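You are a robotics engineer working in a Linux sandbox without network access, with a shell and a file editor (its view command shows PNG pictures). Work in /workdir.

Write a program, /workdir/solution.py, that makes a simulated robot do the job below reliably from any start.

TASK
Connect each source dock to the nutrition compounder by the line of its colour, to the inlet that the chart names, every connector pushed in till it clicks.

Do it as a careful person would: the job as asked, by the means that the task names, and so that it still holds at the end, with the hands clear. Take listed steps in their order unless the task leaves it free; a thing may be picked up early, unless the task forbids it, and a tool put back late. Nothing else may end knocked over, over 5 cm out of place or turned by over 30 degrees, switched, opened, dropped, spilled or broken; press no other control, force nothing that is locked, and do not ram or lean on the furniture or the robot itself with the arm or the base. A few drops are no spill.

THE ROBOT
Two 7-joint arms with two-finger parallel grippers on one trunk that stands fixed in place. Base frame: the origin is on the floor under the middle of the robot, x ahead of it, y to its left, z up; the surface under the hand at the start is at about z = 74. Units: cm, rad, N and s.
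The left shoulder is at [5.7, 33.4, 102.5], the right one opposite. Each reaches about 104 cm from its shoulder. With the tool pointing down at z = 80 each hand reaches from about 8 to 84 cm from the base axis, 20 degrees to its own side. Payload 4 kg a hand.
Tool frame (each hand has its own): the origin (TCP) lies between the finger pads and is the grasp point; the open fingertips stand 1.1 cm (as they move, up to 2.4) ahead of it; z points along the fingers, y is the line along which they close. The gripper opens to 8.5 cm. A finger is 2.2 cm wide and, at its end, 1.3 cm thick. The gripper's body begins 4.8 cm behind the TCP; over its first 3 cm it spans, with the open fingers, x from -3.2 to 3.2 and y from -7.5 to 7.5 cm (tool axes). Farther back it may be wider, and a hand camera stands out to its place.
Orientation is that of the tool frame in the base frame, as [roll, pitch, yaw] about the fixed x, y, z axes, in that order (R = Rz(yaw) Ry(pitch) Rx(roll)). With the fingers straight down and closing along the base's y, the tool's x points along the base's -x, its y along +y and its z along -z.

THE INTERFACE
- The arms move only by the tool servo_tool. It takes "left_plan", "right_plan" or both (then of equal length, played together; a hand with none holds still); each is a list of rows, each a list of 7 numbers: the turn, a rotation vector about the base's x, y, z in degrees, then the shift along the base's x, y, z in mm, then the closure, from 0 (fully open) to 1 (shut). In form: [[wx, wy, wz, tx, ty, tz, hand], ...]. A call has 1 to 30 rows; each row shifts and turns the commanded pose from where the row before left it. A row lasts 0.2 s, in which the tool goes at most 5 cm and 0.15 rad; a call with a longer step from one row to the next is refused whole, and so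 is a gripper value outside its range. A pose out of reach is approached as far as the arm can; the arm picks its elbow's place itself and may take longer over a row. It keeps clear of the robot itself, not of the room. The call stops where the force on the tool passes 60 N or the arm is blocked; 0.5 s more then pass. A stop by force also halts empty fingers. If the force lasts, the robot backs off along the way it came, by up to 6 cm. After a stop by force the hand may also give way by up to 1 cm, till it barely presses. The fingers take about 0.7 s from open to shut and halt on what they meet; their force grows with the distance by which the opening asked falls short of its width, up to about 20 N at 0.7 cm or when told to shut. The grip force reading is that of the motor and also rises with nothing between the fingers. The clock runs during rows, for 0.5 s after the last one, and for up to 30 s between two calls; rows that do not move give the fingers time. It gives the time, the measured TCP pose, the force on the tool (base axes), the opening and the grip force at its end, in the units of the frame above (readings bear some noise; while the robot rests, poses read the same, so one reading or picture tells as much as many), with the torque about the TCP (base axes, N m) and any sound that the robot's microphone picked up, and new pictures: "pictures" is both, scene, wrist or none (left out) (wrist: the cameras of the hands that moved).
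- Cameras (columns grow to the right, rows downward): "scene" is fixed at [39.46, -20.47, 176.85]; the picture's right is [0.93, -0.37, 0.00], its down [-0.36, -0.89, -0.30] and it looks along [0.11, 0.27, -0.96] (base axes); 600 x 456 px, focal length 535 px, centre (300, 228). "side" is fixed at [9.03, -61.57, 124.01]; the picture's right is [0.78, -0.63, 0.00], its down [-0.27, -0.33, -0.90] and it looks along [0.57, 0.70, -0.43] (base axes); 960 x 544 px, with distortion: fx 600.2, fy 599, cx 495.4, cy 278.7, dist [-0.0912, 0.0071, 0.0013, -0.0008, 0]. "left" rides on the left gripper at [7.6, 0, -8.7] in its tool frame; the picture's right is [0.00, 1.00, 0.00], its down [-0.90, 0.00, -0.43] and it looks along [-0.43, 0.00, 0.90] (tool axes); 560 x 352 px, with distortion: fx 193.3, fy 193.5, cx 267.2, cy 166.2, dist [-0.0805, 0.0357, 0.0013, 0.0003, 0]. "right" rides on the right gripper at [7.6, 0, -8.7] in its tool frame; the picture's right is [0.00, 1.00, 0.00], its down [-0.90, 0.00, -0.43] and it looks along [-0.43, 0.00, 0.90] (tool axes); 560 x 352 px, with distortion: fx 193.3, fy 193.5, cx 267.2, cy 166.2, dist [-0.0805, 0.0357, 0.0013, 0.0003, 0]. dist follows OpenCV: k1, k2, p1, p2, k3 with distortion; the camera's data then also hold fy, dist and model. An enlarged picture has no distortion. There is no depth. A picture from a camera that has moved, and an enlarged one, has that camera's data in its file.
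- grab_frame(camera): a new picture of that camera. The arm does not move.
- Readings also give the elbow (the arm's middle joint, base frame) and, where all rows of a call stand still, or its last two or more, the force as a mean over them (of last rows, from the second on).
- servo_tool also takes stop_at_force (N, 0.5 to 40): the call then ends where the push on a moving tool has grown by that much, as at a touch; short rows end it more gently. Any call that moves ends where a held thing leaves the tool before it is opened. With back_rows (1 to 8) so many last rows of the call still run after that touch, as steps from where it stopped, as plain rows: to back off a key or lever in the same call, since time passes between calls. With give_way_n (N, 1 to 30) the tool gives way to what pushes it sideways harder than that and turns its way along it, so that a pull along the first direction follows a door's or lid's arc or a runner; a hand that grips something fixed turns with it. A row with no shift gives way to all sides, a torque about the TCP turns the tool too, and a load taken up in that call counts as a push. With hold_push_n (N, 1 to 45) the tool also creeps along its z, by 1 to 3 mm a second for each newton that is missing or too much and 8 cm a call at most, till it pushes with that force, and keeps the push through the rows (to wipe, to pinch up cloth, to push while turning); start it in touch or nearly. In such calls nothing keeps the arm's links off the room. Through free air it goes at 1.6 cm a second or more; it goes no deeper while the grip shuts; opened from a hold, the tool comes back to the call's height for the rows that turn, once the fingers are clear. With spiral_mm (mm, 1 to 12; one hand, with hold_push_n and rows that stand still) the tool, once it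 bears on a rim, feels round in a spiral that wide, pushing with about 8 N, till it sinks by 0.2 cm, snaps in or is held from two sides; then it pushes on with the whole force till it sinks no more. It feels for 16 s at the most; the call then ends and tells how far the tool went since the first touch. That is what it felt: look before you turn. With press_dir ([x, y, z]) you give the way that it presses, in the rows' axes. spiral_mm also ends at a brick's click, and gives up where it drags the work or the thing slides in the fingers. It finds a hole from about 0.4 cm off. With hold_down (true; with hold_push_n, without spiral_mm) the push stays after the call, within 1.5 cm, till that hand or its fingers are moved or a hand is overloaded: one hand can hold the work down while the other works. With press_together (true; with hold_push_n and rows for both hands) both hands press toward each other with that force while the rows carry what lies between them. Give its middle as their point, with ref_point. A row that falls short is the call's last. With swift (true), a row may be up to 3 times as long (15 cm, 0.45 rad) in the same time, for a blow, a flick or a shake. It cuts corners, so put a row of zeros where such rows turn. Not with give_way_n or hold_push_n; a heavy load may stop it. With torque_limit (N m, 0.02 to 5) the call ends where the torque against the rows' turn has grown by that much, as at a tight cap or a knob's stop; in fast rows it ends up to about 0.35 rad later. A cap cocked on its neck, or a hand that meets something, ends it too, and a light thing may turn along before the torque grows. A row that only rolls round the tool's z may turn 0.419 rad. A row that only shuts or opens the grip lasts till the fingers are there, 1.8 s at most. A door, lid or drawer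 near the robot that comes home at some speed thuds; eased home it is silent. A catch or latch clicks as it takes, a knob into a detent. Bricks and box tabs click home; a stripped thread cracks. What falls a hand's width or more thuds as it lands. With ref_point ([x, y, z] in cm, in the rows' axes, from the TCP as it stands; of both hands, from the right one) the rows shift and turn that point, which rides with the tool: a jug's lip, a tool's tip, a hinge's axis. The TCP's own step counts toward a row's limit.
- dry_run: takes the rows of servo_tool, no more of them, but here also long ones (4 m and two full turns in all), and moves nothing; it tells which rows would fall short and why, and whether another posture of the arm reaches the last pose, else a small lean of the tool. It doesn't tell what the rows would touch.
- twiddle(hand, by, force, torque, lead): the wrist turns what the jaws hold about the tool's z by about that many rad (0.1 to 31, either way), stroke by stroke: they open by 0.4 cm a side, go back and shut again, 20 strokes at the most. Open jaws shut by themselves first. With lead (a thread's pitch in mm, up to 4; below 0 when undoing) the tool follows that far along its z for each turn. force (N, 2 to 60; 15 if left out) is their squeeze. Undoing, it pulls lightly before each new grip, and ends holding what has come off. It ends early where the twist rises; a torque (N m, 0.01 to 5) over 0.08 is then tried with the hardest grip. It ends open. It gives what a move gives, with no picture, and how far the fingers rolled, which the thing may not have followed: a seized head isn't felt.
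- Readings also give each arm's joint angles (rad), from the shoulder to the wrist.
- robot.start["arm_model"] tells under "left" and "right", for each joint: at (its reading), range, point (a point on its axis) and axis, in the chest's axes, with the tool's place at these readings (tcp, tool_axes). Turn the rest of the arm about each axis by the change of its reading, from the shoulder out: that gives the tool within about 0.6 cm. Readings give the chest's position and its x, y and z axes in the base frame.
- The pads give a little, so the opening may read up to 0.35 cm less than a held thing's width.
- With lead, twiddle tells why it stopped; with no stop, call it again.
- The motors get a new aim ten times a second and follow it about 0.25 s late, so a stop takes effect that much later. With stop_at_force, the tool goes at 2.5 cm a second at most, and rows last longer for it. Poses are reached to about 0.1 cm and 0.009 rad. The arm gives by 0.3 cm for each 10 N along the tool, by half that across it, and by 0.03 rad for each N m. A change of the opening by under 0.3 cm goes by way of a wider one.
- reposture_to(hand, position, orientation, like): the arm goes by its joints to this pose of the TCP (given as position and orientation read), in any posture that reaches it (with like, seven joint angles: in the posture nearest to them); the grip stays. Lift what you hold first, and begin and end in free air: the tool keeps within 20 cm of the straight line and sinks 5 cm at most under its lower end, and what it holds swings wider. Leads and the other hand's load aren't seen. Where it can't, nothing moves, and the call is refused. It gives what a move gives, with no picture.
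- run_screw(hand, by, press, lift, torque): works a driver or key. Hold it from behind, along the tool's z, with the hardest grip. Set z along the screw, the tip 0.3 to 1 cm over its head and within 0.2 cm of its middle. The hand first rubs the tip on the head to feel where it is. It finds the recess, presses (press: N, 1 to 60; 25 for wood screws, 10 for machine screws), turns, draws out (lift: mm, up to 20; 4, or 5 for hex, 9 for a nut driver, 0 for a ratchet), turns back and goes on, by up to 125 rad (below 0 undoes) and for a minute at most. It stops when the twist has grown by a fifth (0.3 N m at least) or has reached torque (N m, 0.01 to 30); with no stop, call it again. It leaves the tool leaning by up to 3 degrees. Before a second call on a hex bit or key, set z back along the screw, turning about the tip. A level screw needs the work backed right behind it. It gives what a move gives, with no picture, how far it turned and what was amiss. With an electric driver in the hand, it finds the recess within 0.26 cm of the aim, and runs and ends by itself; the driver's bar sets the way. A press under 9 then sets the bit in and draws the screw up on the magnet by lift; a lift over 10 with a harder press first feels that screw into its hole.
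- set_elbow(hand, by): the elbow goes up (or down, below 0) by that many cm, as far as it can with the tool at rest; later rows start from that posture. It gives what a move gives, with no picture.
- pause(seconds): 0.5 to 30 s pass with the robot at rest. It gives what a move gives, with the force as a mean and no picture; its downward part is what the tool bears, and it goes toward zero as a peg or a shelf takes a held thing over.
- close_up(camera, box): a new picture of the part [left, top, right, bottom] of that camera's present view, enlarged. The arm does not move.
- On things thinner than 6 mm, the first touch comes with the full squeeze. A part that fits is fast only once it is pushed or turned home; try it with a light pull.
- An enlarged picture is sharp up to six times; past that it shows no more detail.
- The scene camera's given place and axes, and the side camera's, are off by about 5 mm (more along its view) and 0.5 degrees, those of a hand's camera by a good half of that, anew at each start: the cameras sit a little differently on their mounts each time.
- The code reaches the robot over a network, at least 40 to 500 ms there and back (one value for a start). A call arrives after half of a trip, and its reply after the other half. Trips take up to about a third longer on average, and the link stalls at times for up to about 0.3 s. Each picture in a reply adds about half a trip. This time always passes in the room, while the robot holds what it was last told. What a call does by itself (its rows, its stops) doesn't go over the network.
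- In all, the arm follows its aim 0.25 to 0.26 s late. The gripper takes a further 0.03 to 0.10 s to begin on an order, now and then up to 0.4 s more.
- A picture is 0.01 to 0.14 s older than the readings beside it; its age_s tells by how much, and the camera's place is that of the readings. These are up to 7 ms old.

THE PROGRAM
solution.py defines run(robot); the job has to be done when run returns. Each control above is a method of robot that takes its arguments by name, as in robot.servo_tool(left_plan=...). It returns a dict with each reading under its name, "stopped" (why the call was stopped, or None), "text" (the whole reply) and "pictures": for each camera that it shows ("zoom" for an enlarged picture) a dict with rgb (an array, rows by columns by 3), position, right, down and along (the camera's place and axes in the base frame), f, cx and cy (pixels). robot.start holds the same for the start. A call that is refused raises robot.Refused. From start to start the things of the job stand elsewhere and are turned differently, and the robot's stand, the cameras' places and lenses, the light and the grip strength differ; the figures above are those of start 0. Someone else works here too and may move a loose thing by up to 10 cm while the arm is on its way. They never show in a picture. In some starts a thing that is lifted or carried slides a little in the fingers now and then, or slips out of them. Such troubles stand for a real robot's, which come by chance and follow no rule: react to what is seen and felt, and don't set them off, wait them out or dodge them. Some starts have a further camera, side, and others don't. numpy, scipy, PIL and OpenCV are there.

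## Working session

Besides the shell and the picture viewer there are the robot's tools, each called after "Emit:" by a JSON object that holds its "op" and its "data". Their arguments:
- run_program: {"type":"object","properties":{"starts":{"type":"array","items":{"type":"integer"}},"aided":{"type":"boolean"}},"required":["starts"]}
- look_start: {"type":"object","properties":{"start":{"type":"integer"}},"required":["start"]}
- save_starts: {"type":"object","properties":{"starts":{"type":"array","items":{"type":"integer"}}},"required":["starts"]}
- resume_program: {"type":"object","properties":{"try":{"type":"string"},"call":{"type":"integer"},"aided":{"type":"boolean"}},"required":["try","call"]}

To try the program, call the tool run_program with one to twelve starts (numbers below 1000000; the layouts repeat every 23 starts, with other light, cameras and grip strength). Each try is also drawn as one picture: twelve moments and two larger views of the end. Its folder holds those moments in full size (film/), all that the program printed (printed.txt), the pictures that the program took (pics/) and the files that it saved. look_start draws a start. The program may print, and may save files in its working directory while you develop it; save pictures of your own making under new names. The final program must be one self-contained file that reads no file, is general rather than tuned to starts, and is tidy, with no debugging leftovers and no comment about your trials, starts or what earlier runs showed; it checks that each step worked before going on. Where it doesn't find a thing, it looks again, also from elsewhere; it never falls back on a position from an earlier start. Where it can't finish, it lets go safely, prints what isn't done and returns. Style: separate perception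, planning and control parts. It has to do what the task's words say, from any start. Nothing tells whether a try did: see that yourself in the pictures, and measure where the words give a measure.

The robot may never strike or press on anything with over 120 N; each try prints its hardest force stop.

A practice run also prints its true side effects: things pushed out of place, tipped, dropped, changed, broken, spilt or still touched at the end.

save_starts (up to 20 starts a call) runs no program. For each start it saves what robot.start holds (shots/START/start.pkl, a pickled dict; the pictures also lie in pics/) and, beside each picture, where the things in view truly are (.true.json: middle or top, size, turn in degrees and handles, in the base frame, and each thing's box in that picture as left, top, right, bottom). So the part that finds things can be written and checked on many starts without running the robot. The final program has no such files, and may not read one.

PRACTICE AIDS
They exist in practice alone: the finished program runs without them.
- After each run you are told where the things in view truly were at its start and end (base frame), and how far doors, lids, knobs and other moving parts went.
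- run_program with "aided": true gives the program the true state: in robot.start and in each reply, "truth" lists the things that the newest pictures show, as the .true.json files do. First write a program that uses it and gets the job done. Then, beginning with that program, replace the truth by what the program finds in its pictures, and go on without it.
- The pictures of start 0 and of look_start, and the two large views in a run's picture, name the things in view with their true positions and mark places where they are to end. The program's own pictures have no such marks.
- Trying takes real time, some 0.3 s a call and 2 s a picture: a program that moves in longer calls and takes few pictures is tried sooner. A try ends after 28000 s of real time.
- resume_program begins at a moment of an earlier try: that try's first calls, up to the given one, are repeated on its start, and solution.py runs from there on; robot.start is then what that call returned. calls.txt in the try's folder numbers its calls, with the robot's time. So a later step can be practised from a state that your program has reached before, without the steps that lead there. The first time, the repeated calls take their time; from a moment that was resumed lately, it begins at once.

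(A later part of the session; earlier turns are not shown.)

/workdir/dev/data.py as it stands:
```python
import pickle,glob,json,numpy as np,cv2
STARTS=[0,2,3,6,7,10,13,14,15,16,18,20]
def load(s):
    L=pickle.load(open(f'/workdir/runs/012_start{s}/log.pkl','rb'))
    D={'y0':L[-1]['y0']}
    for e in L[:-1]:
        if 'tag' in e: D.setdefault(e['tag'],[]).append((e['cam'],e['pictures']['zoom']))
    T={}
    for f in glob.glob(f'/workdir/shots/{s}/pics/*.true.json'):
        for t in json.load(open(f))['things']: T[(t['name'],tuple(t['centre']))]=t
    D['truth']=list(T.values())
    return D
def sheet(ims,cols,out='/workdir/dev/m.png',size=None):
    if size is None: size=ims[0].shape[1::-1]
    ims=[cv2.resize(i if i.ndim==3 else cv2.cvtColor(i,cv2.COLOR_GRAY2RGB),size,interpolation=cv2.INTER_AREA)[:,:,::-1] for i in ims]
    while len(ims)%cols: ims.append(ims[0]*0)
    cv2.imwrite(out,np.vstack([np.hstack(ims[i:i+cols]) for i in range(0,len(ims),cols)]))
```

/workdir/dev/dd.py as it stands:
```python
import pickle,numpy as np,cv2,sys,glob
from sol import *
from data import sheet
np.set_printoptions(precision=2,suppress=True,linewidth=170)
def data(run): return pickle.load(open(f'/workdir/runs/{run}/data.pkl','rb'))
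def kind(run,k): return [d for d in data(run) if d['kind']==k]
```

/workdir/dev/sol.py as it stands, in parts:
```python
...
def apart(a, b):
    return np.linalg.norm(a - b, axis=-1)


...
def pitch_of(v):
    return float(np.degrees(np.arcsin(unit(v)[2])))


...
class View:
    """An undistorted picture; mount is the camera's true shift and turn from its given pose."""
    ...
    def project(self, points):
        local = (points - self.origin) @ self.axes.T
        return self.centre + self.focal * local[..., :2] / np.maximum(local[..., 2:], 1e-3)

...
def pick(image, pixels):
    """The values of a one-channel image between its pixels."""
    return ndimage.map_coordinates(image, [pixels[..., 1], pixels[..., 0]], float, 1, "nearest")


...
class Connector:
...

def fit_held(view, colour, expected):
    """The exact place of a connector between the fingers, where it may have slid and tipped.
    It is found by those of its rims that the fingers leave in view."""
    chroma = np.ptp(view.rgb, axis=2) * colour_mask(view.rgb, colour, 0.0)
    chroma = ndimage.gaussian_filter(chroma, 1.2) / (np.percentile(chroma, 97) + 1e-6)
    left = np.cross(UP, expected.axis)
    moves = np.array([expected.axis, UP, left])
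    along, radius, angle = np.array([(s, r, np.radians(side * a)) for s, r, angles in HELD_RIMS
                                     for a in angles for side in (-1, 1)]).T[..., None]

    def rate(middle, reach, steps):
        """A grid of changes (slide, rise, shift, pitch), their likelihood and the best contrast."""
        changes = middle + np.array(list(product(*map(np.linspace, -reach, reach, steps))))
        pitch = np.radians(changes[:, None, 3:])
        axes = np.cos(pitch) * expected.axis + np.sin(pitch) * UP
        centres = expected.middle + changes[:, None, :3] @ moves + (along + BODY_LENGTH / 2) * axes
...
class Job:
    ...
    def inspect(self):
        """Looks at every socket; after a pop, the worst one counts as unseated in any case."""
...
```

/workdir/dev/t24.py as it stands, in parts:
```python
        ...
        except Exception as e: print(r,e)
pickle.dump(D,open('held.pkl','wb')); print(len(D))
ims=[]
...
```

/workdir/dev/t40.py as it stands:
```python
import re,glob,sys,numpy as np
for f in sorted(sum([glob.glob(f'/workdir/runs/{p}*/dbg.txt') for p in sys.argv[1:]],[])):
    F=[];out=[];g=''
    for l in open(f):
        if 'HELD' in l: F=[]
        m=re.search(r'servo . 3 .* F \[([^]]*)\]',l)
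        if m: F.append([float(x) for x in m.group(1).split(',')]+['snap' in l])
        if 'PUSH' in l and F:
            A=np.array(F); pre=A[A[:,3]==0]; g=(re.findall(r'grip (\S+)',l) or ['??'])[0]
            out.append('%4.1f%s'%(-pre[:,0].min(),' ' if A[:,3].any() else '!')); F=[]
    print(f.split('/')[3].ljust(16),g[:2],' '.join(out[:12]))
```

Emit:
{"op": "run_program", "data": {"starts": [221570,493535,5972,756898,923781,767002,952903,290556,751681,360765,293392,840202]}}

```text
start 221570: the program ran to its end; ended at 687 s after 404 calls; force stops 0; side effects: none; picture: runs/032_start221570/film.png
truly, at the start (base frame, cm): yellow line middle [56.3, 2.9, 74.3]; yellow connector middle [68.5, 8.2, 74.7], turned -98.0 degrees; yellow connector middle [66.5, -5.6, 74.7], turned -98.0 degrees; red line middle [43.3, 21.1, 74.5]; red connector middle [49.5, 32.7, 74.7], turned -60.0 degrees; red connector middle [56.8, 20.7, 74.8], turned -62.0 degrees; green line middle [56.3, -36.7, 74.3]; green connector middle [67.4, -29.4, 74.7], turned -89.0 degrees; green connector middle [67.8, -43.4, 74.7], turned -89.0 degrees; blue line middle [51.3, 18.1, 74.4]; blue connector middle [64.7, 18.7, 74.7], turned -119.0 degrees; blue connector middle [57.7, 6.6, 74.8], turned -119.0 degrees; amino acid bottle middle [76.3, 25.5, 87.9], turned -90.0 degrees; glucose bottle middle [76.3, 17.0, 87.9], turned -90.0 degrees; saline bottle middle [76.2, -17.0, 87.9], turned -90.0 degrees; sterile water bottle middle [76.2, -25.5, 87.9], turned -90.0 degrees
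truly, at the end (base frame, cm): yellow line middle [60.1, 13.7, 77.2]; yellow connector middle [70.1, 25.5, 79.0], turned -90.0 degrees; yellow connector middle [70.1, 2.2, 79.0], turned -90.0 degrees; red line middle [59.7, 7.4, 76.4]; red connector middle [70.1, 17.0, 79.0], turned -90.0 degrees; red connector middle [70.1, -2.2, 79.0], turned -90.0 degrees; green line middle [60.2, -5.1, 76.9]; green connector middle [70.2, 6.6, 79.0], turned -90.0 degrees; green connector middle [70.1, -17.0, 78.9], turned -90.0 degrees; blue line middle [59.5, -16.0, 76.8]; blue connector middle [70.1, -6.6, 79.0], turned -90.0 degrees; blue connector middle [70.1, -25.5, 79.0], turned -90.0 degrees
All eight connectors have clicked in.

start 493535: the program ran to its end; ended at 659 s after 393 calls; force stops 0; side effects: none; picture: runs/032_start493535/film.png
truly, at the start (base frame, cm): yellow line middle [50.8, -12.3, 74.3]; yellow connector middle [61.8, -4.6, 74.7], turned -85.0 degrees; yellow connector middle [62.5, -18.6, 74.7], turned -88.0 degrees; red line middle [50.5, 37.4, 74.3]; red connector middle [63.7, 38.5, 74.7], turned -117.0 degrees; red connector middle [57.4, 26.0, 74.7], turned -117.0 degrees; green line middle [50.6, -13.8, 74.5]; green connector middle [63.8, -13.5, 74.7], turned -121.0 degrees; green connector middle [56.7, -25.6, 74.7], turned -121.0 degrees; blue line middle [53.3, 18.9, 74.3]; blue connector middle [66.6, 18.1, 74.7], turned -125.0 degrees; blue connector middle [58.5, 6.7, 74.7], turned -125.0 degrees; sterile water bottle middle [76.2, -25.5, 87.9], turned -90.0 degrees; saline bottle middle [76.2, -17.0, 87.9], turned -90.0 degrees; glucose bottle middle [76.3, 17.0, 87.9], turned -90.0 degrees;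 amino acid bottle middle [76.3, 25.5, 87.9], turned -90.0 degrees
truly, at the end (base frame, cm): yellow line middle [60.0, 13.6, 77.3]; yellow connector middle [70.2, 25.5, 79.0], turned -90.0 degrees; yellow connector middle [70.1, 2.2, 78.9], turned -90.0 degrees; red line middle [59.6, 7.3, 76.8]; red connector middle [70.1, 17.0, 79.0], turned -90.0 degrees; red connector middle [70.1, -2.2, 79.0], turned -90.0 degrees; green line middle [60.4, -5.1, 77.0]; green connector middle [70.1, -17.0, 79.0], turned 90.0 degrees; green connector middle [70.1, 6.6, 79.0], turned 90.0 degrees; blue line middle [59.6, -16.0, 76.6]; blue connector middle [70.1, -6.6, 79.0], turned -90.0 degrees; blue connector middle [70.1, -25.5, 78.9], turned -89.0 degrees
All eight connectors have clicked in.

start 5972: the program ran to its end; ended at 701 s after 376 calls; force stops 0; side effects: none; picture: runs/032_start5972/film.png
truly, at the start (base frame, cm): yellow line middle [48.3, 4.1, 74.3]; yellow connector middle [60.8, 6.4, 74.7], turned -111.0 degrees; yellow connector middle [57.6, -4.1, 74.7], turned -99.0 degrees; red line middle [52.4, 46.6, 74.3]; red connector middle [65.0, 50.7, 74.7], turned -104.0 degrees; red connector middle [61.7, 37.1, 74.7], turned -104.0 degrees; green line middle [56.7, -23.5, 74.3]; green connector middle [61.2, -11.0, 74.7], turned -51.0 degrees; green connector middle [69.9, -21.9, 74.7], turned -51.0 degrees; blue line middle [47.7, 3.8, 74.5]; blue connector middle [53.3, 16.5, 74.7], turned -55.0 degrees; blue connector middle [61.8, 1.4, 74.7], turned -72.0 degrees; glucose bottle middle [76.3, 27.0, 87.9], turned -90.0 degrees; amino acid bottle middle [76.3, 35.5, 87.9], turned -90.0 degrees; sterile water bottle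 middle [76.2, -15.5, 87.9], turned -90.0 degrees; saline bottle middle [76.2, -7.0, 87.9], turned -90.0 degrees
truly, at the end (base frame, cm): yellow line middle [60.1, 23.7, 77.1]; yellow connector middle [70.2, 35.5, 79.0], turned -90.0 degrees; yellow connector middle [70.1, 12.2, 78.9], turned -90.0 degrees; red line middle [59.6, 17.3, 76.6]; red connector middle [70.2, 27.0, 79.0], turned -90.0 degrees; red connector middle [70.1, 7.8, 78.9], turned -90.0 degrees; green line middle [60.3, 4.9, 76.7]; green connector middle [70.2, 16.6, 79.0], turned -90.0 degrees; green connector middle [70.1, -7.0, 79.0], turned -90.0 degrees; blue line middle [59.6, -6.0, 76.7]; blue connector middle [70.1, 3.4, 79.0], turned -90.0 degrees; blue connector middle [70.1, -15.5, 79.0], turned -90.0 degrees
All eight connectors have clicked in.

start 756898: the program ran to its end; ended at 721 s after 407 calls; force stops 0; side effects: none; picture: runs/032_start756898/film.png
truly, at the start (base frame, cm): yellow line middle [52.0, -25.4, 74.3]; yellow connector middle [61.1, -15.7, 74.7], turned -75.0 degrees; yellow connector middle [64.7, -29.2, 74.7], turned -75.0 degrees; red line middle [46.8, 10.6, 74.5]; red connector middle [57.4, 18.7, 74.7], turned -86.0 degrees; red connector middle [58.6, 4.2, 74.8], turned -87.0 degrees; green line middle [51.5, -46.1, 74.3]; green connector middle [61.6, -37.4, 74.7], turned -81.0 degrees; green connector middle [63.7, -51.3, 74.7], turned -81.0 degrees; blue line middle [55.3, 6.1, 74.3]; blue connector middle [65.2, 15.1, 74.7], turned -79.0 degrees; blue connector middle [67.7, 1.3, 74.7], turned -79.0 degrees; saline bottle middle [76.2, -27.0, 87.9], turned -90.0 degrees; sterile water bottle middle [76.2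, -35.5, 87.9], turned -90.0 degrees; glucose bottle middle [76.3, 7.0, 87.9], turned -90.0 degrees; amino acid bottle middle [76.3, 15.5, 87.9], turned -90.0 degrees
truly, at the end (base frame, cm): yellow line middle [60.0, 3.7, 77.3]; yellow connector middle [70.1, 15.5, 79.0], turned -90.0 degrees; yellow connector middle [70.1, -7.8, 79.0], turned -91.0 degrees; red line middle [59.7, -2.7, 76.6]; red connector middle [70.1, 7.0, 79.0], turned -90.0 degrees; red connector middle [70.1, -12.2, 79.0], turned -90.0 degrees; green line middle [60.2, -15.1, 77.1]; green connector middle [70.1, -3.4, 79.0], turned -90.0 degrees; green connector middle [70.1, -27.0, 79.0], turned -90.0 degrees; blue line middle [59.5, -26.0, 77.0]; blue connector middle [70.1, -16.6, 79.0], turned -90.0 degrees; blue connector middle [70.1, -35.5, 79.0], turned -90.0 degrees
All eight connectors have clicked in.

start 923781: the program ran to its end; ended at 668 s after 373 calls; force stops 0; side effects: none; picture: runs/032_start923781/film.png
truly, at the start (base frame, cm): yellow line middle [50.9, -9.0, 74.4]; yellow connector middle [63.4, -5.2, 74.8], turned -106.0 degrees; yellow connector middle [60.2, -18.8, 74.7], turned -105.0 degrees; red line middle [61.7, 35.4, 74.3]; red connector middle [74.9, 33.6, 74.7], turned -129.0 degrees; red connector middle [66.1, 22.8, 74.7], turned -129.0 degrees; green line middle [56.1, -28.1, 74.3]; green connector middle [67.4, -21.1, 74.7], turned -90.0 degrees; green connector middle [67.4, -35.1, 74.7], turned -90.0 degrees; blue line middle [50.7, 1.7, 74.5]; blue connector middle [58.6, 12.0, 74.7], turned -70.0 degrees; blue connector middle [64.0, -0.8, 74.8], turned -71.0 degrees; glucose bottle middle [76.3, 17.0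, 87.9], turned -90.0 degrees; amino acid bottle middle [76.3, 25.5, 87.9], turned -90.0 degrees; sterile water bottle middle [76.2, -25.5, 87.9], turned -90.0 degrees; saline bottle middle [76.2, -17.0, 87.9], turned -90.0 degrees
truly, at the end (base frame, cm): yellow line middle [60.1, 13.6, 77.3]; yellow connector middle [70.1, 25.5, 79.0], turned -90.0 degrees; yellow connector middle [70.1, 2.2, 79.0], turned -90.0 degrees; red line middle [59.7, 7.3, 76.5]; red connector middle [70.1, 17.0, 79.0], turned -91.0 degrees; red connector middle [70.1, -2.2, 79.0], turned -90.0 degrees; green line middle [60.2, -5.1, 77.1]; green connector middle [70.2, 6.6, 79.0], turned -90.0 degrees; green connector middle [70.1, -17.0, 79.0], turned -90.0 degrees; blue line middle [59.5, -15.9, 76.9]; blue connector middle [70.1, -6.6, 79.0], turned -90.0 degrees; blue connector middle [70.1, -25.5, 79.0], turned -90.0 degrees
All eight connectors have clicked in.

start 767002: the program ran to its end; ended at 647 s after 396 calls; force stops 0; side effects: none; picture: runs/032_start767002/film.png
truly, at the start (base frame, cm): yellow line middle [48.5, -6.1, 74.4]; yellow connector middle [57.4, 3.7, 74.8], turned -74.0 degrees; yellow connector middle [61.4, -9.7, 74.7], turned -74.0 degrees; red line middle [51.8, 26.7, 74.3]; red connector middle [63.4, 33.1, 74.7], turned -93.0 degrees; red connector middle [62.7, 19.1, 74.7], turned -93.0 degrees; green line middle [55.0, -28.0, 74.3]; green connector middle [68.2, -26.4, 74.7], turned -115.0 degrees; green connector middle [62.3, -39.1, 74.7], turned -115.0 degrees; blue line middle [56.2, 6.1, 74.3]; blue connector middle [69.2, 9.1, 74.7], turned -109.0 degrees; blue connector middle [64.7, -4.2, 74.7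], turned -109.0 degrees; sterile water bottle middle [76.2, -30.5, 87.9], turned -90.0 degrees; saline bottle middle [76.2, -22.0, 87.9], turned -90.0 degrees; glucose bottle middle [76.3, 12.0, 87.9], turned -90.0 degrees; amino acid bottle middle [76.3, 20.5, 87.9], turned -90.0 degrees
truly, at the end (base frame, cm): yellow line middle [60.1, 8.7, 77.1]; yellow connector middle [70.2, 20.5, 79.0], turned -90.0 degrees; yellow connector middle [70.1, -2.8, 79.0], turned -90.0 degrees; red line middle [59.6, 2.3, 76.8]; red connector middle [70.2, 12.0, 79.0], turned -90.0 degrees; red connector middle [70.1, -7.2, 79.0], turned -90.0 degrees; green line middle [60.3, -10.1, 76.7]; green connector middle [70.1, 1.6, 79.0], turned -90.0 degrees; green connector middle [70.1, -22.0, 79.0], turned -90.0 degrees; blue line middle [59.6, -21.0, 76.6]; blue connector middle [70.1, -11.6, 79.0], turned -90.0 degrees; blue connector middle [70.1, -30.5, 79.0], turned -90.0 degrees
All eight connectors have clicked in.

start 952903: the program ran to its end; ended at 636 s after 387 calls; force stops 0; side effects: none; picture: runs/032_start952903/film.png
truly, at the start (base frame, cm): yellow line middle [49.3, 2.1, 74.4]; yellow connector middle [57.7, 12.6, 74.8], turned -69.0 degrees; yellow connector middle [62.3, -0.8, 74.7], turned -71.0 degrees; red line middle [42.5, 22.3, 74.4]; red connector middle [53.5, 31.6, 74.7], turned -76.0 degrees; red connector middle [53.8, 15.6, 74.8], turned -87.0 degrees; green line middle [64.1, -27.8, 74.3]; green connector middle [70.5, -16.2, 74.7], turned -60.0 degrees; green connector middle [77.4, -28.3, 74.7], turned -60.0 degrees; blue line middle [54.3, 16.1, 74.3]; blue connector middle [67.5, 17.8, 74.7],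 turned -114.0 degrees; blue connector middle [61.6, 5.0, 74.7], turned -115.0 degrees; glucose bottle middle [76.3, 22.0, 87.9], turned -90.0 degrees; amino acid bottle middle [76.3, 30.5, 87.9], turned -90.0 degrees; sterile water bottle middle [76.2, -20.5, 87.9], turned -90.0 degrees; saline bottle middle [76.2, -12.0, 87.9], turned -90.0 degrees
truly, at the end (base frame, cm): yellow line middle [60.1, 18.7, 77.2]; yellow connector middle [70.1, 30.5, 79.0], turned -90.0 degrees; yellow connector middle [70.1, 7.2, 79.0], turned -90.0 degrees; red line middle [59.6, 12.1, 76.8]; red connector middle [70.1, 22.0, 79.0], turned -90.0 degrees; red connector middle [70.1, 2.8, 79.0], turned -90.0 degrees; green line middle [60.3, -0.1, 76.8]; green connector middle [70.2, 11.6, 79.0], turned -90.0 degrees; green connector middle [70.1, -12.0, 79.0], turned -90.0 degrees; blue line middle [59.6, -11.0, 76.7]; blue connector middle [70.2, -1.6, 79.0], turned -90.0 degrees; blue connector middle [70.1, -20.5, 79.0], turned -90.0 degrees
All eight connectors have clicked in.

start 290556: the program ran to its end; ended at 636 s after 383 calls; force stops 0; side effects: none; picture: runs/032_start290556/film.png
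truly, at the start (base frame, cm): yellow line middle [46.5, -13.5, 74.4]; yellow connector middle [56.4, -4.7, 74.8], turned -81.0 degrees; yellow connector middle [59.0, -18.5, 74.7], turned -81.0 degrees; red line middle [54.2, 21.0, 74.3]; red connector middle [61.9, 31.9, 74.7], turned -67.0 degrees; red connector middle [67.4, 19.0, 74.7], turned -67.0 degrees; green line middle [43.0, -44.1, 74.3]; green connector middle [48.1, -31.9, 74.7], turned -55.0 degrees; green connector middle [56.2, -43.3, 74.7], turned -55.0 degrees; blue line middle [56.2, -4.0, 74.3]; blue connector middle [67.8, 2.5, 74.7], turned -92.0 degrees; blue connector middle [67.2, -11.5, 74.7], turned -92.0 degrees; sterile water bottle middle [76.2, -35.5, 87.9], turned -90.0 degrees; saline bottle middle [76.2, -27.0, 87.9], turned -90.0 degrees; amino acid bottle middle [76.3, 15.5, 87.9], turned -90.0 degrees; glucose bottle middle [76.3, 7.0, 87.9], turned -90.0 degrees
truly, at the end (base frame, cm): yellow line middle [60.1, 3.7, 77.2]; yellow connector middle [70.1, 15.5, 79.0], turned -90.0 degrees; yellow connector middle [70.1, -7.8, 79.0], turned -90.0 degrees; red line middle [59.6, -2.7, 76.7]; red connector middle [70.1, 7.0, 79.0], turned -90.0 degrees; red connector middle [70.1, -12.2, 79.0], turned -90.0 degrees; green line middle [60.3, -15.1, 76.8]; green connector middle [70.1, -3.4, 79.0], turned -90.0 degrees; green connector middle [70.1, -27.0, 79.0], turned -90.0 degrees; blue line middle [59.5, -26.1, 76.9]; blue connector middle [70.1, -16.6, 79.0], turned -90.0 degrees; blue connector middle [70.1, -35.5, 79.0], turned -90.0 degrees
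All eight connectors have clicked in.

start 751681: the program ran to its end; ended at 648 s after 372 calls; force stops 0; side effects: none; picture: runs/032_start751681/film.png
truly, at the start (base frame, cm): yellow line middle [45.6, -10.8, 74.3]; yellow connector middle [57.1, -4.1, 74.7], turned -92.0 degrees; yellow connector middle [56.7, -18.1, 74.7], turned -92.0 degrees; red line middle [46.4, 8.6, 74.3]; red connector middle [54.6, 19.1, 74.7], turned -70.0 degrees; red connector middle [59.4, 5.9, 74.8], turned -70.0 degrees; green line middle [55.1, -46.7, 74.3]; green connector middle [60.4, -34.5, 74.7], turned -55.0 degrees; green connector middle [68.4, -46.0, 74.7], turned -55.0 degrees; blue line middle [58.7, 10.1, 74.3]; blue connector middle [67.7, 19.9, 74.7], turned -74.0 degrees; blue connector middle [71.5, 6.4, 74.7], turned -74.0 degrees; glucose bottle middle [76.3, 12.0, 87.9], turned -90.0 degrees; amino acid bottle middle [76.3, 20.5, 87.9], turned -90.0 degrees; saline bottle middle [76.2, -22.0, 87.9], turned -90.0 degrees; sterile water bottle middle [76.2, -30.5, 87.9], turned -90.0 degrees
truly, at the end (base frame, cm): yellow line middle [60.1, 8.7, 77.1]; yellow connector middle [70.1, 20.5, 79.0], turned -90.0 degrees; yellow connector middle [70.1, -2.8, 79.0], turned -90.0 degrees; red line middle [59.6, 2.3, 76.8]; red connector middle [70.1, 12.0, 79.0], turned -90.0 degrees; red connector middle [70.1, -7.2, 79.0], turned -90.0 degrees; green line middle [60.3, -10.0, 76.8]; green connector middle [70.1, 1.6, 79.0], turned -90.0 degrees; green connector middle [70.1, -22.0, 79.0], turned -90.0 degrees; blue line middle [59.6, -21.0, 76.8]; blue connector middle [70.1, -11.6, 79.0], turned -90.0 degrees; blue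 connector middle [70.1, -30.5, 79.0], turned -90.0 degrees
All eight connectors have clicked in.

start 360765: the program ran to its end; ended at 623 s after 386 calls; force stops 0; side effects: none; picture: runs/032_start360765/film.png
truly, at the start (base frame, cm): yellow line middle [51.9, -17.6, 74.3]; yellow connector middle [65.1, -15.4, 74.7], turned -112.0 degrees; yellow connector middle [59.7, -28.3, 74.7], turned -112.0 degrees; red line middle [54.2, 15.3, 74.3]; red connector middle [60.2, 27.2, 74.7], turned -59.0 degrees; red connector middle [67.5, 15.2, 74.7], turned -59.0 degrees; green line middle [49.3, -33.4, 74.4]; green connector middle [56.0, -22.1, 74.8], turned -63.0 degrees; green connector middle [62.7, -34.4, 74.7], turned -63.0 degrees; blue line middle [48.7, 0.0, 74.3]; blue connector middle [61.5, 3.6, 74.7], turned -106.0 degrees; blue connector middle [57.7, -9.8, 74.7], turned -106.0 degrees; glucose bottle middle [76.3, 7.0, 87.9], turned -90.0 degrees; amino acid bottle middle [76.3, 15.5, 87.9], turned -90.0 degrees; saline bottle middle [76.2, -27.0, 87.9], turned -90.0 degrees; sterile water bottle middle [76.2, -35.5, 87.9], turned -90.0 degrees
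truly, at the end (base frame, cm): yellow line middle [60.1, 3.7, 77.1]; yellow connector middle [70.1, 15.5, 79.0], turned -90.0 degrees; yellow connector middle [70.1, -7.8, 79.0], turned -90.0 degrees; red line middle [59.6, -2.7, 76.7]; red connector middle [70.1, 7.0, 79.0], turned -90.0 degrees; red connector middle [70.1, -12.2, 79.0], turned -90.0 degrees; green line middle [60.3, -15.1, 76.8]; green connector middle [70.1, -3.4, 79.0], turned -90.0 degrees; green connector middle [70.1, -27.0, 79.0], turned -90.0 degrees; blue line middle [59.6, -26.0, 76.6]; blue connector middle [70.1, -16.6, 79.0], turned -90.0 degrees; blue connector middle [70.1, -35.5, 78.9], turned -90.0 degrees
All eight connectors have clicked in.

start 293392: the program ran to its end; ended at 694 s after 403 calls; force stops 0; side effects: none; picture: runs/032_start293392/film.png
truly, at the start (base frame, cm): yellow line middle [47.2, 2.5, 74.3]; yellow connector middle [59.6, 7.3, 74.7], turned -100.0 degrees; yellow connector middle [57.0, -6.4, 74.7], turned -100.0 degrees; red line middle [45.0, 27.9, 74.3]; red connector middle [56.8, 34.1, 74.7], turned -94.0 degrees; red connector middle [55.8, 20.2, 74.7], turned -94.0 degrees; green line middle [51.3, -26.1, 74.3]; green connector middle [64.6, -24.9, 74.7], turned -117.0 degrees; green connector middle [58.2, -37.4, 74.7], turned -117.0 degrees; blue line middle [56.8, 15.0, 74.3]; blue connector middle [64.8, 25.7, 74.7], turned -68.0 degrees; blue connector middle [69.9, 12.7, 74.7], turned -68.0 degrees; sterile water bottle middle [76.2, -25.5, 87.9], turned -90.0 degrees; saline bottle middle [76.2, -17.0, 87.9], turned -90.0 degrees; glucose bottle middle [76.3, 17.0, 87.9], turned -90.0 degrees; amino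 acid bottle middle [76.3, 25.5, 87.9], turned -90.0 degrees
truly, at the end (base frame, cm): yellow line middle [60.1, 13.7, 77.1]; yellow connector middle [70.2, 25.5, 79.0], turned -90.0 degrees; yellow connector middle [70.2, 2.2, 79.0], turned -90.0 degrees; red line middle [59.6, 7.3, 76.7]; red connector middle [70.1, 17.0, 79.0], turned -90.0 degrees; red connector middle [70.1, -2.2, 79.0], turned -90.0 degrees; green line middle [60.2, -5.2, 76.7]; green connector middle [70.1, 6.6, 78.9], turned -89.0 degrees; green connector middle [70.1, -17.0, 79.0], turned -90.0 degrees; blue line middle [59.5, -16.0, 76.8]; blue connector middle [70.1, -6.6, 79.0], turned -90.0 degrees; blue connector middle [70.1, -25.5, 79.0], turned -90.0 degrees
All eight connectors have clicked in.

start 840202: the program ran to its end; ended at 679 s after 398 calls; force stops 0; side effects: none; picture: runs/032_start840202/film.png
truly, at the start (base frame, cm): yellow line middle [46.2, -4.2, 74.3]; yellow connector middle [55.9, 4.9, 74.8], turned -79.0 degrees; yellow connector middle [58.7, -8.8, 74.7], turned -79.0 degrees; red line middle [54.8, 15.7, 74.3]; red connector middle [64.3, 25.0, 74.7], turned -77.0 degrees; red connector middle [67.4, 11.3, 74.7], turned -77.0 degrees; green line middle [49.3, -28.9, 74.3]; green connector middle [62.3, -26.1, 74.7], turned -110.0 degrees; green connector middle [57.6, -39.3, 74.7], turned -110.0 degrees; blue line middle [53.3, 10.5, 74.4]; blue connector middle [65.1, 16.7, 74.7], turned -99.0 degrees; blue connector middle [62.9, 2.9, 74.7], turned -99.0 degrees; glucose bottle middle [76.3, 17.0, 87.9], turned -90.0 degrees; amino acid bottle middle [76.3, 25.5, 87.9], turned -90.0 degrees; saline bottle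 middle [76.2, -17.0, 87.9], turned -90.0 degrees; sterile water bottle middle [76.2, -25.5, 87.9], turned -90.0 degrees
truly, at the end (base frame, cm): yellow line middle [60.1, 13.8, 77.2]; yellow connector middle [70.2, 25.5, 79.0], turned -90.0 degrees; yellow connector middle [70.1, 2.2, 79.0], turned -90.0 degrees; red line middle [59.6, 7.4, 76.8]; red connector middle [70.2, 17.0, 79.0], turned -90.0 degrees; red connector middle [70.1, -2.2, 79.0], turned -90.0 degrees; green line middle [60.2, -5.1, 76.9]; green connector middle [70.1, 6.6, 79.0], turned -90.0 degrees; green connector middle [70.1, -17.0, 79.0], turned -90.0 degrees; blue line middle [60.0, -17.0, 77.2]; blue connector middle [70.1, -6.6, 79.0], turned -90.0 degrees; blue connector middle [70.1, -25.5, 79.0], turned -91.0 degrees
All eight connectors have clicked in.
```

```bash
cd /workdir && python3 dev/t40.py 032; for d in runs/032*; do echo $d setb $(grep -c SETBACK $d/dbg.txt) steps $(grep -c STEP $d/dbg.txt) pop $(grep -c "pop" $d/dbg.txt) thud $(grep -c thud $d/dbg.txt) $(grep GAP $d/dbg.txt | awk '{print $NF}' | sort -g | tail -1) $(grep "STEP.*Shift" $d/dbg.txt | sed -E "s/.*'Shift', '(.)[a-z]*'.*array\(\[[^,]*, *([-0-9]*)[^,]*,[^]]*\]\), (True|False)\)/\1\2/" | tr '\n' ' '); done; grep -h "HELD" runs/03[12]*/dbg.txt | awk '{print $5}' | sort -g | head -5 | tr '\n' ' '; grep -h "LYING" runs/03[12]*/dbg.txt | awk '{print $5}' | sort -g | head -5 | tr '\n' ' '; grep -h CHART runs/03[12]*/dbg.txt | cut -c8- | sort | uniq -c
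```

```text
032_start221570  36 10.5  12.3  10.0  11.0   9.3  11.2  12.8   9.8 
032_start290556  27 11.7  10.3  11.2  10.6   9.0  11.1  10.5   9.6 
032_start293392  36 11.7  11.6  12.0  12.2  10.8   8.4  11.5  11.7 
032_start360765  29  9.7   9.9  12.4  11.3  12.0  11.2  11.3  11.7 
032_start493535  38  9.8  10.8  10.2  10.5  10.3  10.4  13.9  12.1 
032_start5972    20 10.6   9.8  10.9  10.6  10.0  11.5  12.1  11.4 
032_start751681  22 11.9  13.1  11.3  12.0  12.1  11.5  11.9  12.3 
032_start756898  44 11.4  11.4  10.2  10.1  11.1  10.2  11.9  12.0 
032_start767002  39 12.0  10.2  11.6  10.7  11.3  10.6  11.4  11.6 
032_start840202  41 10.5  11.7  11.1  11.8  11.7   9.1  12.1  10.1 
032_start923781  45 10.9  10.6  11.7  12.2  10.0  10.3  11.4  11.5 
032_start952903  36 11.3  10.1  11.2  11.9  12.4  10.2  10.8  10.1 
runs/032_start221570 setb 0 steps 13 pop 0 thud 0 0.1 g-27 r51 b-51 r27 y51
runs/032_start290556 setb 0 steps 12 pop 0 thud 0 0.04 g-28 r28 y51 b-51
runs/032_start293392 setb 0 steps 13 pop 0 thud 0 0.02 g-27 y51 r-0 b-51 r27
runs/032_start360765 setb 0 steps 12 pop 0 thud 0 0.04 g-28 r28 y52 b-51
runs/032_start493535 setb 1 steps 12 pop 0 thud 0 0.06 b-51 r27 g-27 y51
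runs/032_start5972 setb 0 steps 12 pop 0 thud 0 0.1 g-28 r28 b-51 y51
runs/032_start751681 setb 0 steps 12 pop 0 thud 0 0.02 g-27 r27 b-51 y51
runs/032_start756898 setb 0 steps 13 pop 0 thud 0 0.08 y52 g-28 r0 b-51 r28
runs/032_start767002 setb 0 steps 12 pop 0 thud 0 -0.02 g-27 r27 y51 b-51
runs/032_start840202 setb 0 steps 12 pop 0 thud 0 0.06 g-27 y51 b-51 r27
runs/032_start923781 setb 0 steps 12 pop 0 thud 0 0.06 r27 g-27 y51 b-51
runs/032_start952903 setb 0 steps 12 pop 0 thud 0 0.02 g-27 r27 y51 b-51
0.55 0.58 0.60 0.60 0.60 0.98 0.99 0.99 0.99 0.99      48 CHART {'red': 2, 'yellow': 1, 'green': 0, 'blue': 3}
```

```bash
cd /workdir && grep -n -B12 -A12 SETBACK runs/032_start493535/dbg.txt | sed 's/ q \[[^]]*\]//' | cut -c1-200; grep -h HELD runs/03[12]*/dbg.txt | awk '$5<0.66' | cut -c1-100; grep HELD runs/03[12]*/dbg.txt | awk '$6<0.6' | cut -c1-140;  grep -h HELD runs/03[12]*/dbg.txt | awk '{print $5}' | sort -g | awk '{a[NR]=$1} END{print a[1],a[int(NR*.05)],a[int(NR/2)],a[NR],NR}'
```

```text
121- 225.6   #105 servo l 16 [29.79, 50.99, 76.66] F [0.3, 0.5, 0.0] o 0.42  
122- 226.6   #106 servo l 1 [29.78, 50.97, 76.65] F [-1.4, 0.5, -0.8] o 2.73  
123- 228.8   #107 servo l 8 [30.03, 51.04, 104.29] F [0.0, 0.5, 1.7] o 2.73  
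124- 235.2   #108 repos l 0 [35.96, 40.0, 109.97] F [-0.2, -1.3, 0.5] o 2.73  
125- 237.0   #109 repos r 0 [36.0, -39.96, 109.99] F [0.4, -0.4, 0.3] o 2.72  
126- 237.0   #110 zoom {'camera': 'left', 'box': [0, 0, 358, 225]}
127- 237.0   #111 zoom {'camera': 'left', 'box': [201, 0, 560, 225]}
128- 237.0   #112 zoom {'camera': 'right', 'box': [0, 0, 358, 225]}
129- 237.0   #113 zoom {'camera': 'right', 'box': [201, 0, 560, 225]}
130- 237.0 LINES 1.8s r[(-20, 22, 10), (-20, 33, -10)] y*[(-26, 61, 10), (-24, 51, 20)] g[(-25, -36, -90), (-36, -36, -80)] b[(-27, -62, -10), (-23, -51, -30)]
131- 237.0 STEP 0.2s ('Plug', 'green', 'right') (array([-24.91, -36.91,   0.75]), 0)
132- 241.5   #114 repos l 0 [29.99, 60.04, 109.94] F [-0.1, -0.5, -0.3] o 2.73  
133: 241.5 SETBACK reposture_to was refused: it found no way there; nothing moved
134- 245.1   #115 servo r 14 [45.95, -31.3, 103.88] F [-0.4, 0.0, -0.9] o 2.72  
135- 246.8   #116 servo r 6 [46.09, -31.33, 87.21] F [-0.5, -0.3, 0.0] o 2.72  
136- 246.8   #117 zoom {'camera': 'right', 'box': [126, 58, 406, 234]}
137- 246.8 LINES 0.6s r[] y[] g[(-36, -37, -80), (-25, -36, -90)] b[(-23, -51, -30)]
138- 246.8 LYING green met 1.00 moved [-0.15  0.45  0.  ] pitch 0.0
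139- 248.9   #118 servo r 3 [46.27, -34.88, 78.22] F [0.5, 0.2, 0.0] o 2.72  
140- 249.8   #119 servo r 1 [45.97, -34.8, 78.24] F [0.3, 1.4, 0.3] o 2.72  
141- 250.7   #120 servo r 1 [46.09, -34.84, 78.21] F [0.6, 0.0, -0.6] o 2.72  
142- 252.3   #121 servo r 1 [46.03, -34.82, 76.63] F [-0.2, 0.4, 0.6] o 2.72 stopped in row 1 (right hand): the force on the tool changed by as much as was asked; the commanded pose now lies on the ro
143- 253.6   #122 servo r 1 [46.06, -34.81, 76.68] F [0.7, 0.3, 0.7] o 1.48  
144- 255.2   #123 servo r 5 [46.1, -31.91, 85.12] F [0.4, -0.5, -0.5] o 1.48  
145- 259.2   #124 servo r 17 [55.57, 4.09, 83.13] F [0.2, 0.4, -1.2] o 1.48  
 323.4 HELD green met 0.65 moved [-0.04  0.   -0.14] pitch -0.8
 533.6 HELD blue met 0.65 moved [-0.04 -0.   -0.18] pitch -0.4
 431.6 HELD green met 0.62 moved [-0.01 -0.   -0.13] pitch -1.3
 651.2 HELD blue met 0.60 moved [-0.01 -0.   -0.1 ] pitch -0.5
 423.2 HELD red met 0.65 moved [ 0.02  0.   -0.05] pitch 0.6
 309.6 HELD green met 0.58 moved [ 0.07 -0.   -0.14] pitch -2.2
 497.7 HELD blue met 0.55 moved [ 0.05 -0.   -0.16] pitch -2.0
 408.0 HELD green met 0.65 moved [ 0.08  0.   -0.12] pitch -2.4
 352.4 HELD green met 0.65 moved [ 0.19  0.   -0.09] pitch -3.0
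 456.5 HELD red met 0.65 moved [ 0.09  0.   -0.06] pitch -1.7
 547.5 HELD blue met 0.61 moved [ 0.03  0.   -0.14] pitch -1.5
 505.6 HELD blue met 0.62 moved [ 0.13  0.   -0.03] pitch -1.0
 469.2 HELD green met 0.63 moved [ 0.12  0.   -0.06] pitch -0.7
 671.0 HELD blue met 0.62 moved [-0.08  0.   -0.06] pitch 0.0
 406.4 HELD red met 0.64 moved [-0.17  0.   -0.06] pitch -0.2
 501.8 HELD blue met 0.62 moved [ 0.18  0.   -0.12] pitch -2.8
 315.9 HELD green met 0.62 moved [ 0.12 -0.   -0.11] pitch -1.2
 421.6 HELD red met 0.65 moved [ 0.1  -0.   -0.02] pitch 0.1
 517.9 HELD blue met 0.60 moved [ 0.02 -0.   -0.14] pitch -0.9
 616.7 HELD blue met 0.65 moved [ 0.05 -0.   -0.18] pitch -2.1
 401.2 HELD red met 0.64 moved [ 0.13  0.   -0.09] pitch -1.7
 586.9 HELD blue met 0.60 moved [ 0.11  0.   -0.13] pitch -2.0
runs/031_start315943/dbg.txt: 309.6 HELD green met 0.58 moved [ 0.07 -0.   -0.14] pitch -2.2
runs/031_start315943/dbg.txt: 497.7 HELD blue met 0.55 moved [ 0.05 -0.   -0.16] pitch -2.0
0.55 0.62 0.72 0.82 192
```

```bash
cd /workdir/dev && cat > t43.py <<'E'
from dd import *
R=[]
for f in sorted(glob.glob('/workdir/runs/0[1-3]*/data.pkl')):
    run=f.split('/')[3]
    if int(run[:3])<17: continue
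    try: D=data(run)
    except Exception as e: continue
    for d in D:
        if d['kind']=='held':
            v=View(*d['view']); n=fit_held(v,d['colour'],Connector(*d['guess']))
            R.append((n.score,run,d['colour'],d['t'],d,n))
R.sort(key=lambda r:r[0]); print(len(R))
ims=[]
for s,run,c,t,d,n in R[:16]:
    print('%.2f'%s,run,c,t,n.shoulder-d['guess'][0],'%.0f'%pitch_of(n.axis))
    im=d['view'][0]['rgb'].copy(); cv2.putText(im,'%.2f %s'%(s,run),(5,30),0,.9,(255,255,255),2); ims.append(im)
sheet(ims,4,size=(350,220))
pickle.dump([(r[0],r[1],r[2],r[4]) for r in R],open('held.pkl','wb'))
E
python3 t43.py
```

```text
281
0.55 031_start315943 blue 497.7 [ 0.05 -0.   -0.16] -2
0.58 031_start315943 green 309.6 [ 0.07 -0.   -0.14] -2
0.60 032_start952903 blue 586.9 [ 0.11  0.   -0.13] -2
0.60 031_start251161 blue 651.2 [-0.01 -0.   -0.1 ] -1
0.60 032_start840202 blue 517.9 [ 0.02 -0.   -0.14] -1
0.61 032_start293392 blue 547.5 [ 0.03  0.   -0.14] -1
0.61 021_start56 blue 1113.5 [ 0.09  0.   -0.04] -0
0.62 032_start493535 blue 505.6 [ 0.13  0.   -0.03] -1
0.62 032_start767002 blue 501.8 [ 0.18  0.   -0.12] -3
0.62 022_start103 blue 675.7 [ 0.11 -0.    0.21] 7
0.62 032_start840202 green 315.9 [ 0.12 -0.   -0.11] -1
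0.62 031_start251161 green 431.6 [-0.01 -0.   -0.13] -1
0.62 032_start756898 blue 671.0 [-0.08  0.   -0.06] 0
0.63 022_start101 blue 521.7 [-0.03 -0.   -0.13] -0
0.63 022_start100 blue 613.5 [-0.01  0.   -0.14] -2
0.63 032_start756898 green 469.2 [ 0.12  0.   -0.06] -1
```

View /workdir/dev/m.png

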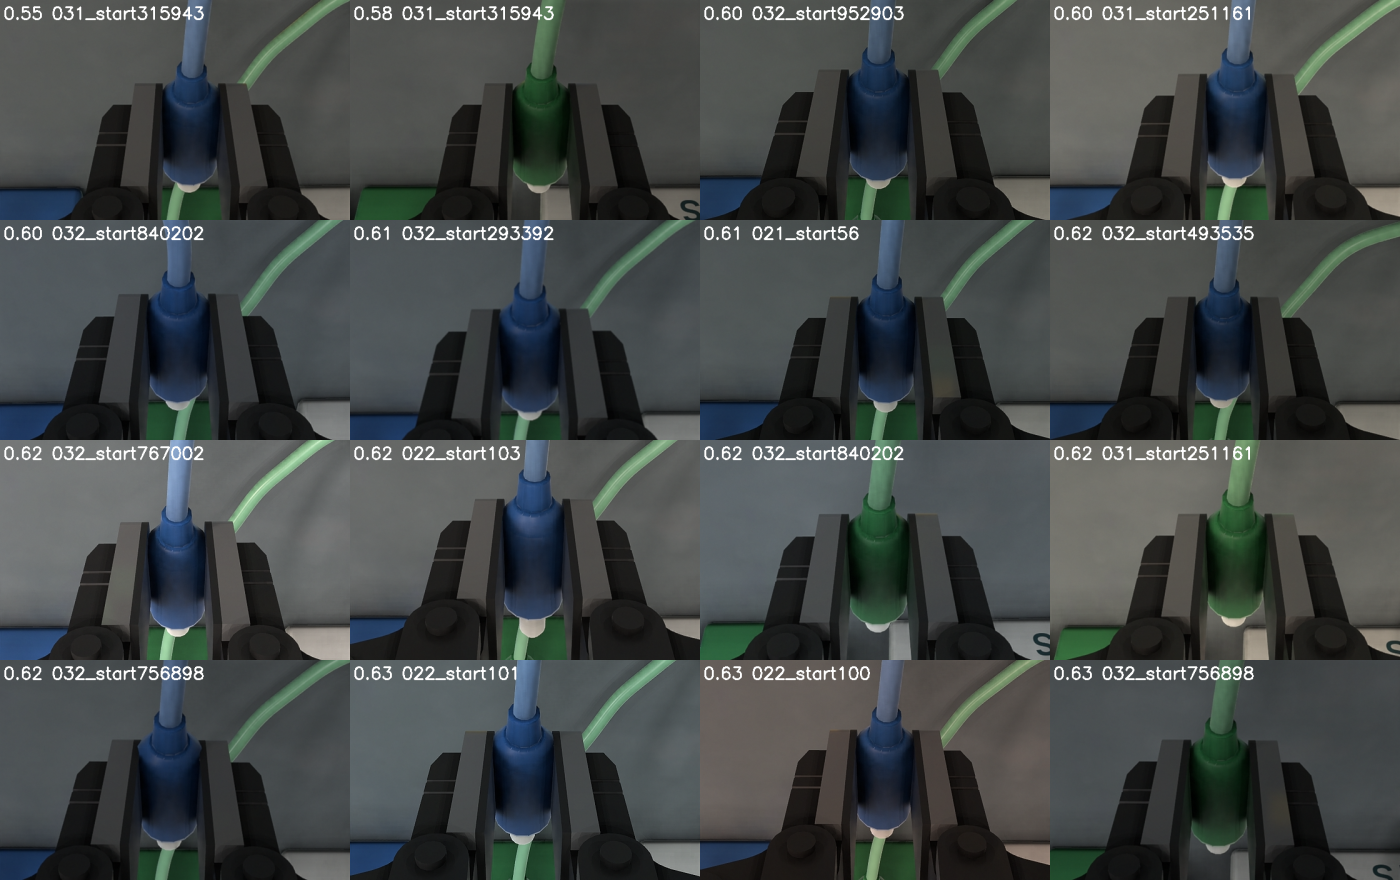

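```bash
cd /workdir/dev && cat > t44.py <<'E'
from dd import *
import sol,inspect
src=inspect.getsource(sol.fit_held)
new=src.replace("def fit_held","def fit_new").replace("""    chroma = ndimage.gaussian_filter(chroma, 1.2) / (np.percentile(chroma, 97) + 1e-6)
""","""    chroma = ndimage.gaussian_filter(chroma, 1.2)
    spine = expected.middle + np.linspace(-2.5, 1.5, 80)[:, None] * expected.axis
    chroma /= np.percentile(pick(chroma, view.project(spine)), 85) + 1e-6
""")
exec(new,vars(sol))
R=[]
for f in sorted(glob.glob('/workdir/runs/*/data.pkl')):
    run=f.split('/')[3]
    try: D=data(run)
    except Exception as e: continue
    for d in D:
        if d['kind']=='held':
            try: v=View(*d['view']); g=Connector(*d['guess']); n=fit_held(v,d['colour'],g); m=sol.fit_new(v,d['colour'],g)
            except Exception as e: print(run,e); continue
            R.append((m.score,n.score,run,d['colour'],d['t'],d,n,m))
R.sort(key=lambda r:r[0]); print(len(R), 'max diff', max(apart(r[6].shoulder,r[7].shoulder) for r in R))
A=np.array([r[:2] for r in R]); print(np.percentile(A,[0,1,2,5,25,50,75,100],axis=0).T)
ims=[]
for s,s0,run,c,t,d,n,m in R[:20]:
    print('%.2f %.2f'%(s,s0),run,c,t,n.shoulder-d['guess'][0],'%.0f'%pitch_of(n.axis))
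    im=d['view'][0]['rgb'].copy(); cv2.putText(im,'%.2f %.2f %s'%(s,s0,run),(5,30),0,.9,(255,255,255),2); ims.append(im)
sheet(ims,5,size=(300,190))
E
python3 t44.py
```

```text
281 max diff 2.064044906839765e-08
[[0.46 0.53 0.53 0.55 0.58 0.61 0.63 0.78]
 [0.55 0.6  0.61 0.63 0.69 0.72 0.75 0.82]]
0.46 0.62 022_start103 blue 675.7 [ 0.11 -0.    0.21] 7
0.52 0.55 031_start315943 blue 497.7 [ 0.05 -0.   -0.16] -2
0.53 0.62 032_start767002 blue 501.8 [ 0.18  0.   -0.12] -3
0.53 0.63 022_start100 blue 613.5 [-0.01  0.   -0.14] -2
0.53 0.74 032_start767002 blue 453.5 [ 0.01  0.   -0.31] -2
0.53 0.58 031_start315943 green 309.6 [ 0.07 -0.   -0.14] -2
0.54 0.69 032_start360765 red 339.4 [ 0.01  0.   -0.1 ] -2
0.54 0.66 032_start767002 green 307.7 [ 0.06 -0.   -0.16] -1
0.54 0.70 031_start460003 green 347.0 [-0.1   0.   -0.06] 1
0.54 0.74 032_start923781 blue 568.2 [ 0.09 -0.   -0.11] -2
0.54 0.67 032_start767002 red 355.5 [ 0.   -0.   -0.09] 0
0.54 0.73 032_start360765 green 293.1 [ 0.06 -0.   -0.13] -2
0.54 0.73 031_start460003 yellow 631.5 [-0.06 -0.   -0.04] 1
0.55 0.65 032_start923781 blue 616.7 [ 0.05 -0.   -0.18] -2
0.55 0.75 022_start102 green 356.4 [ 0.09  0.   -0.13] -2
0.55 0.78 032_start360765 green 245.7 [ 0.09 -0.   -0.13] -2
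0.55 0.72 031_start315943 blue 446.1 [ 0.12 -0.   -0.13] -2
0.55 0.66 031_start436294 green 305.7 [ 0.06 -0.   -0.08] -1
0.55 0.68 022_start103 red 355.5 [ 0.06  0.   -0.11] -1
0.55 0.69 031_start813020 red 392.9 [ 0.14 -0.    0.03] 0
```

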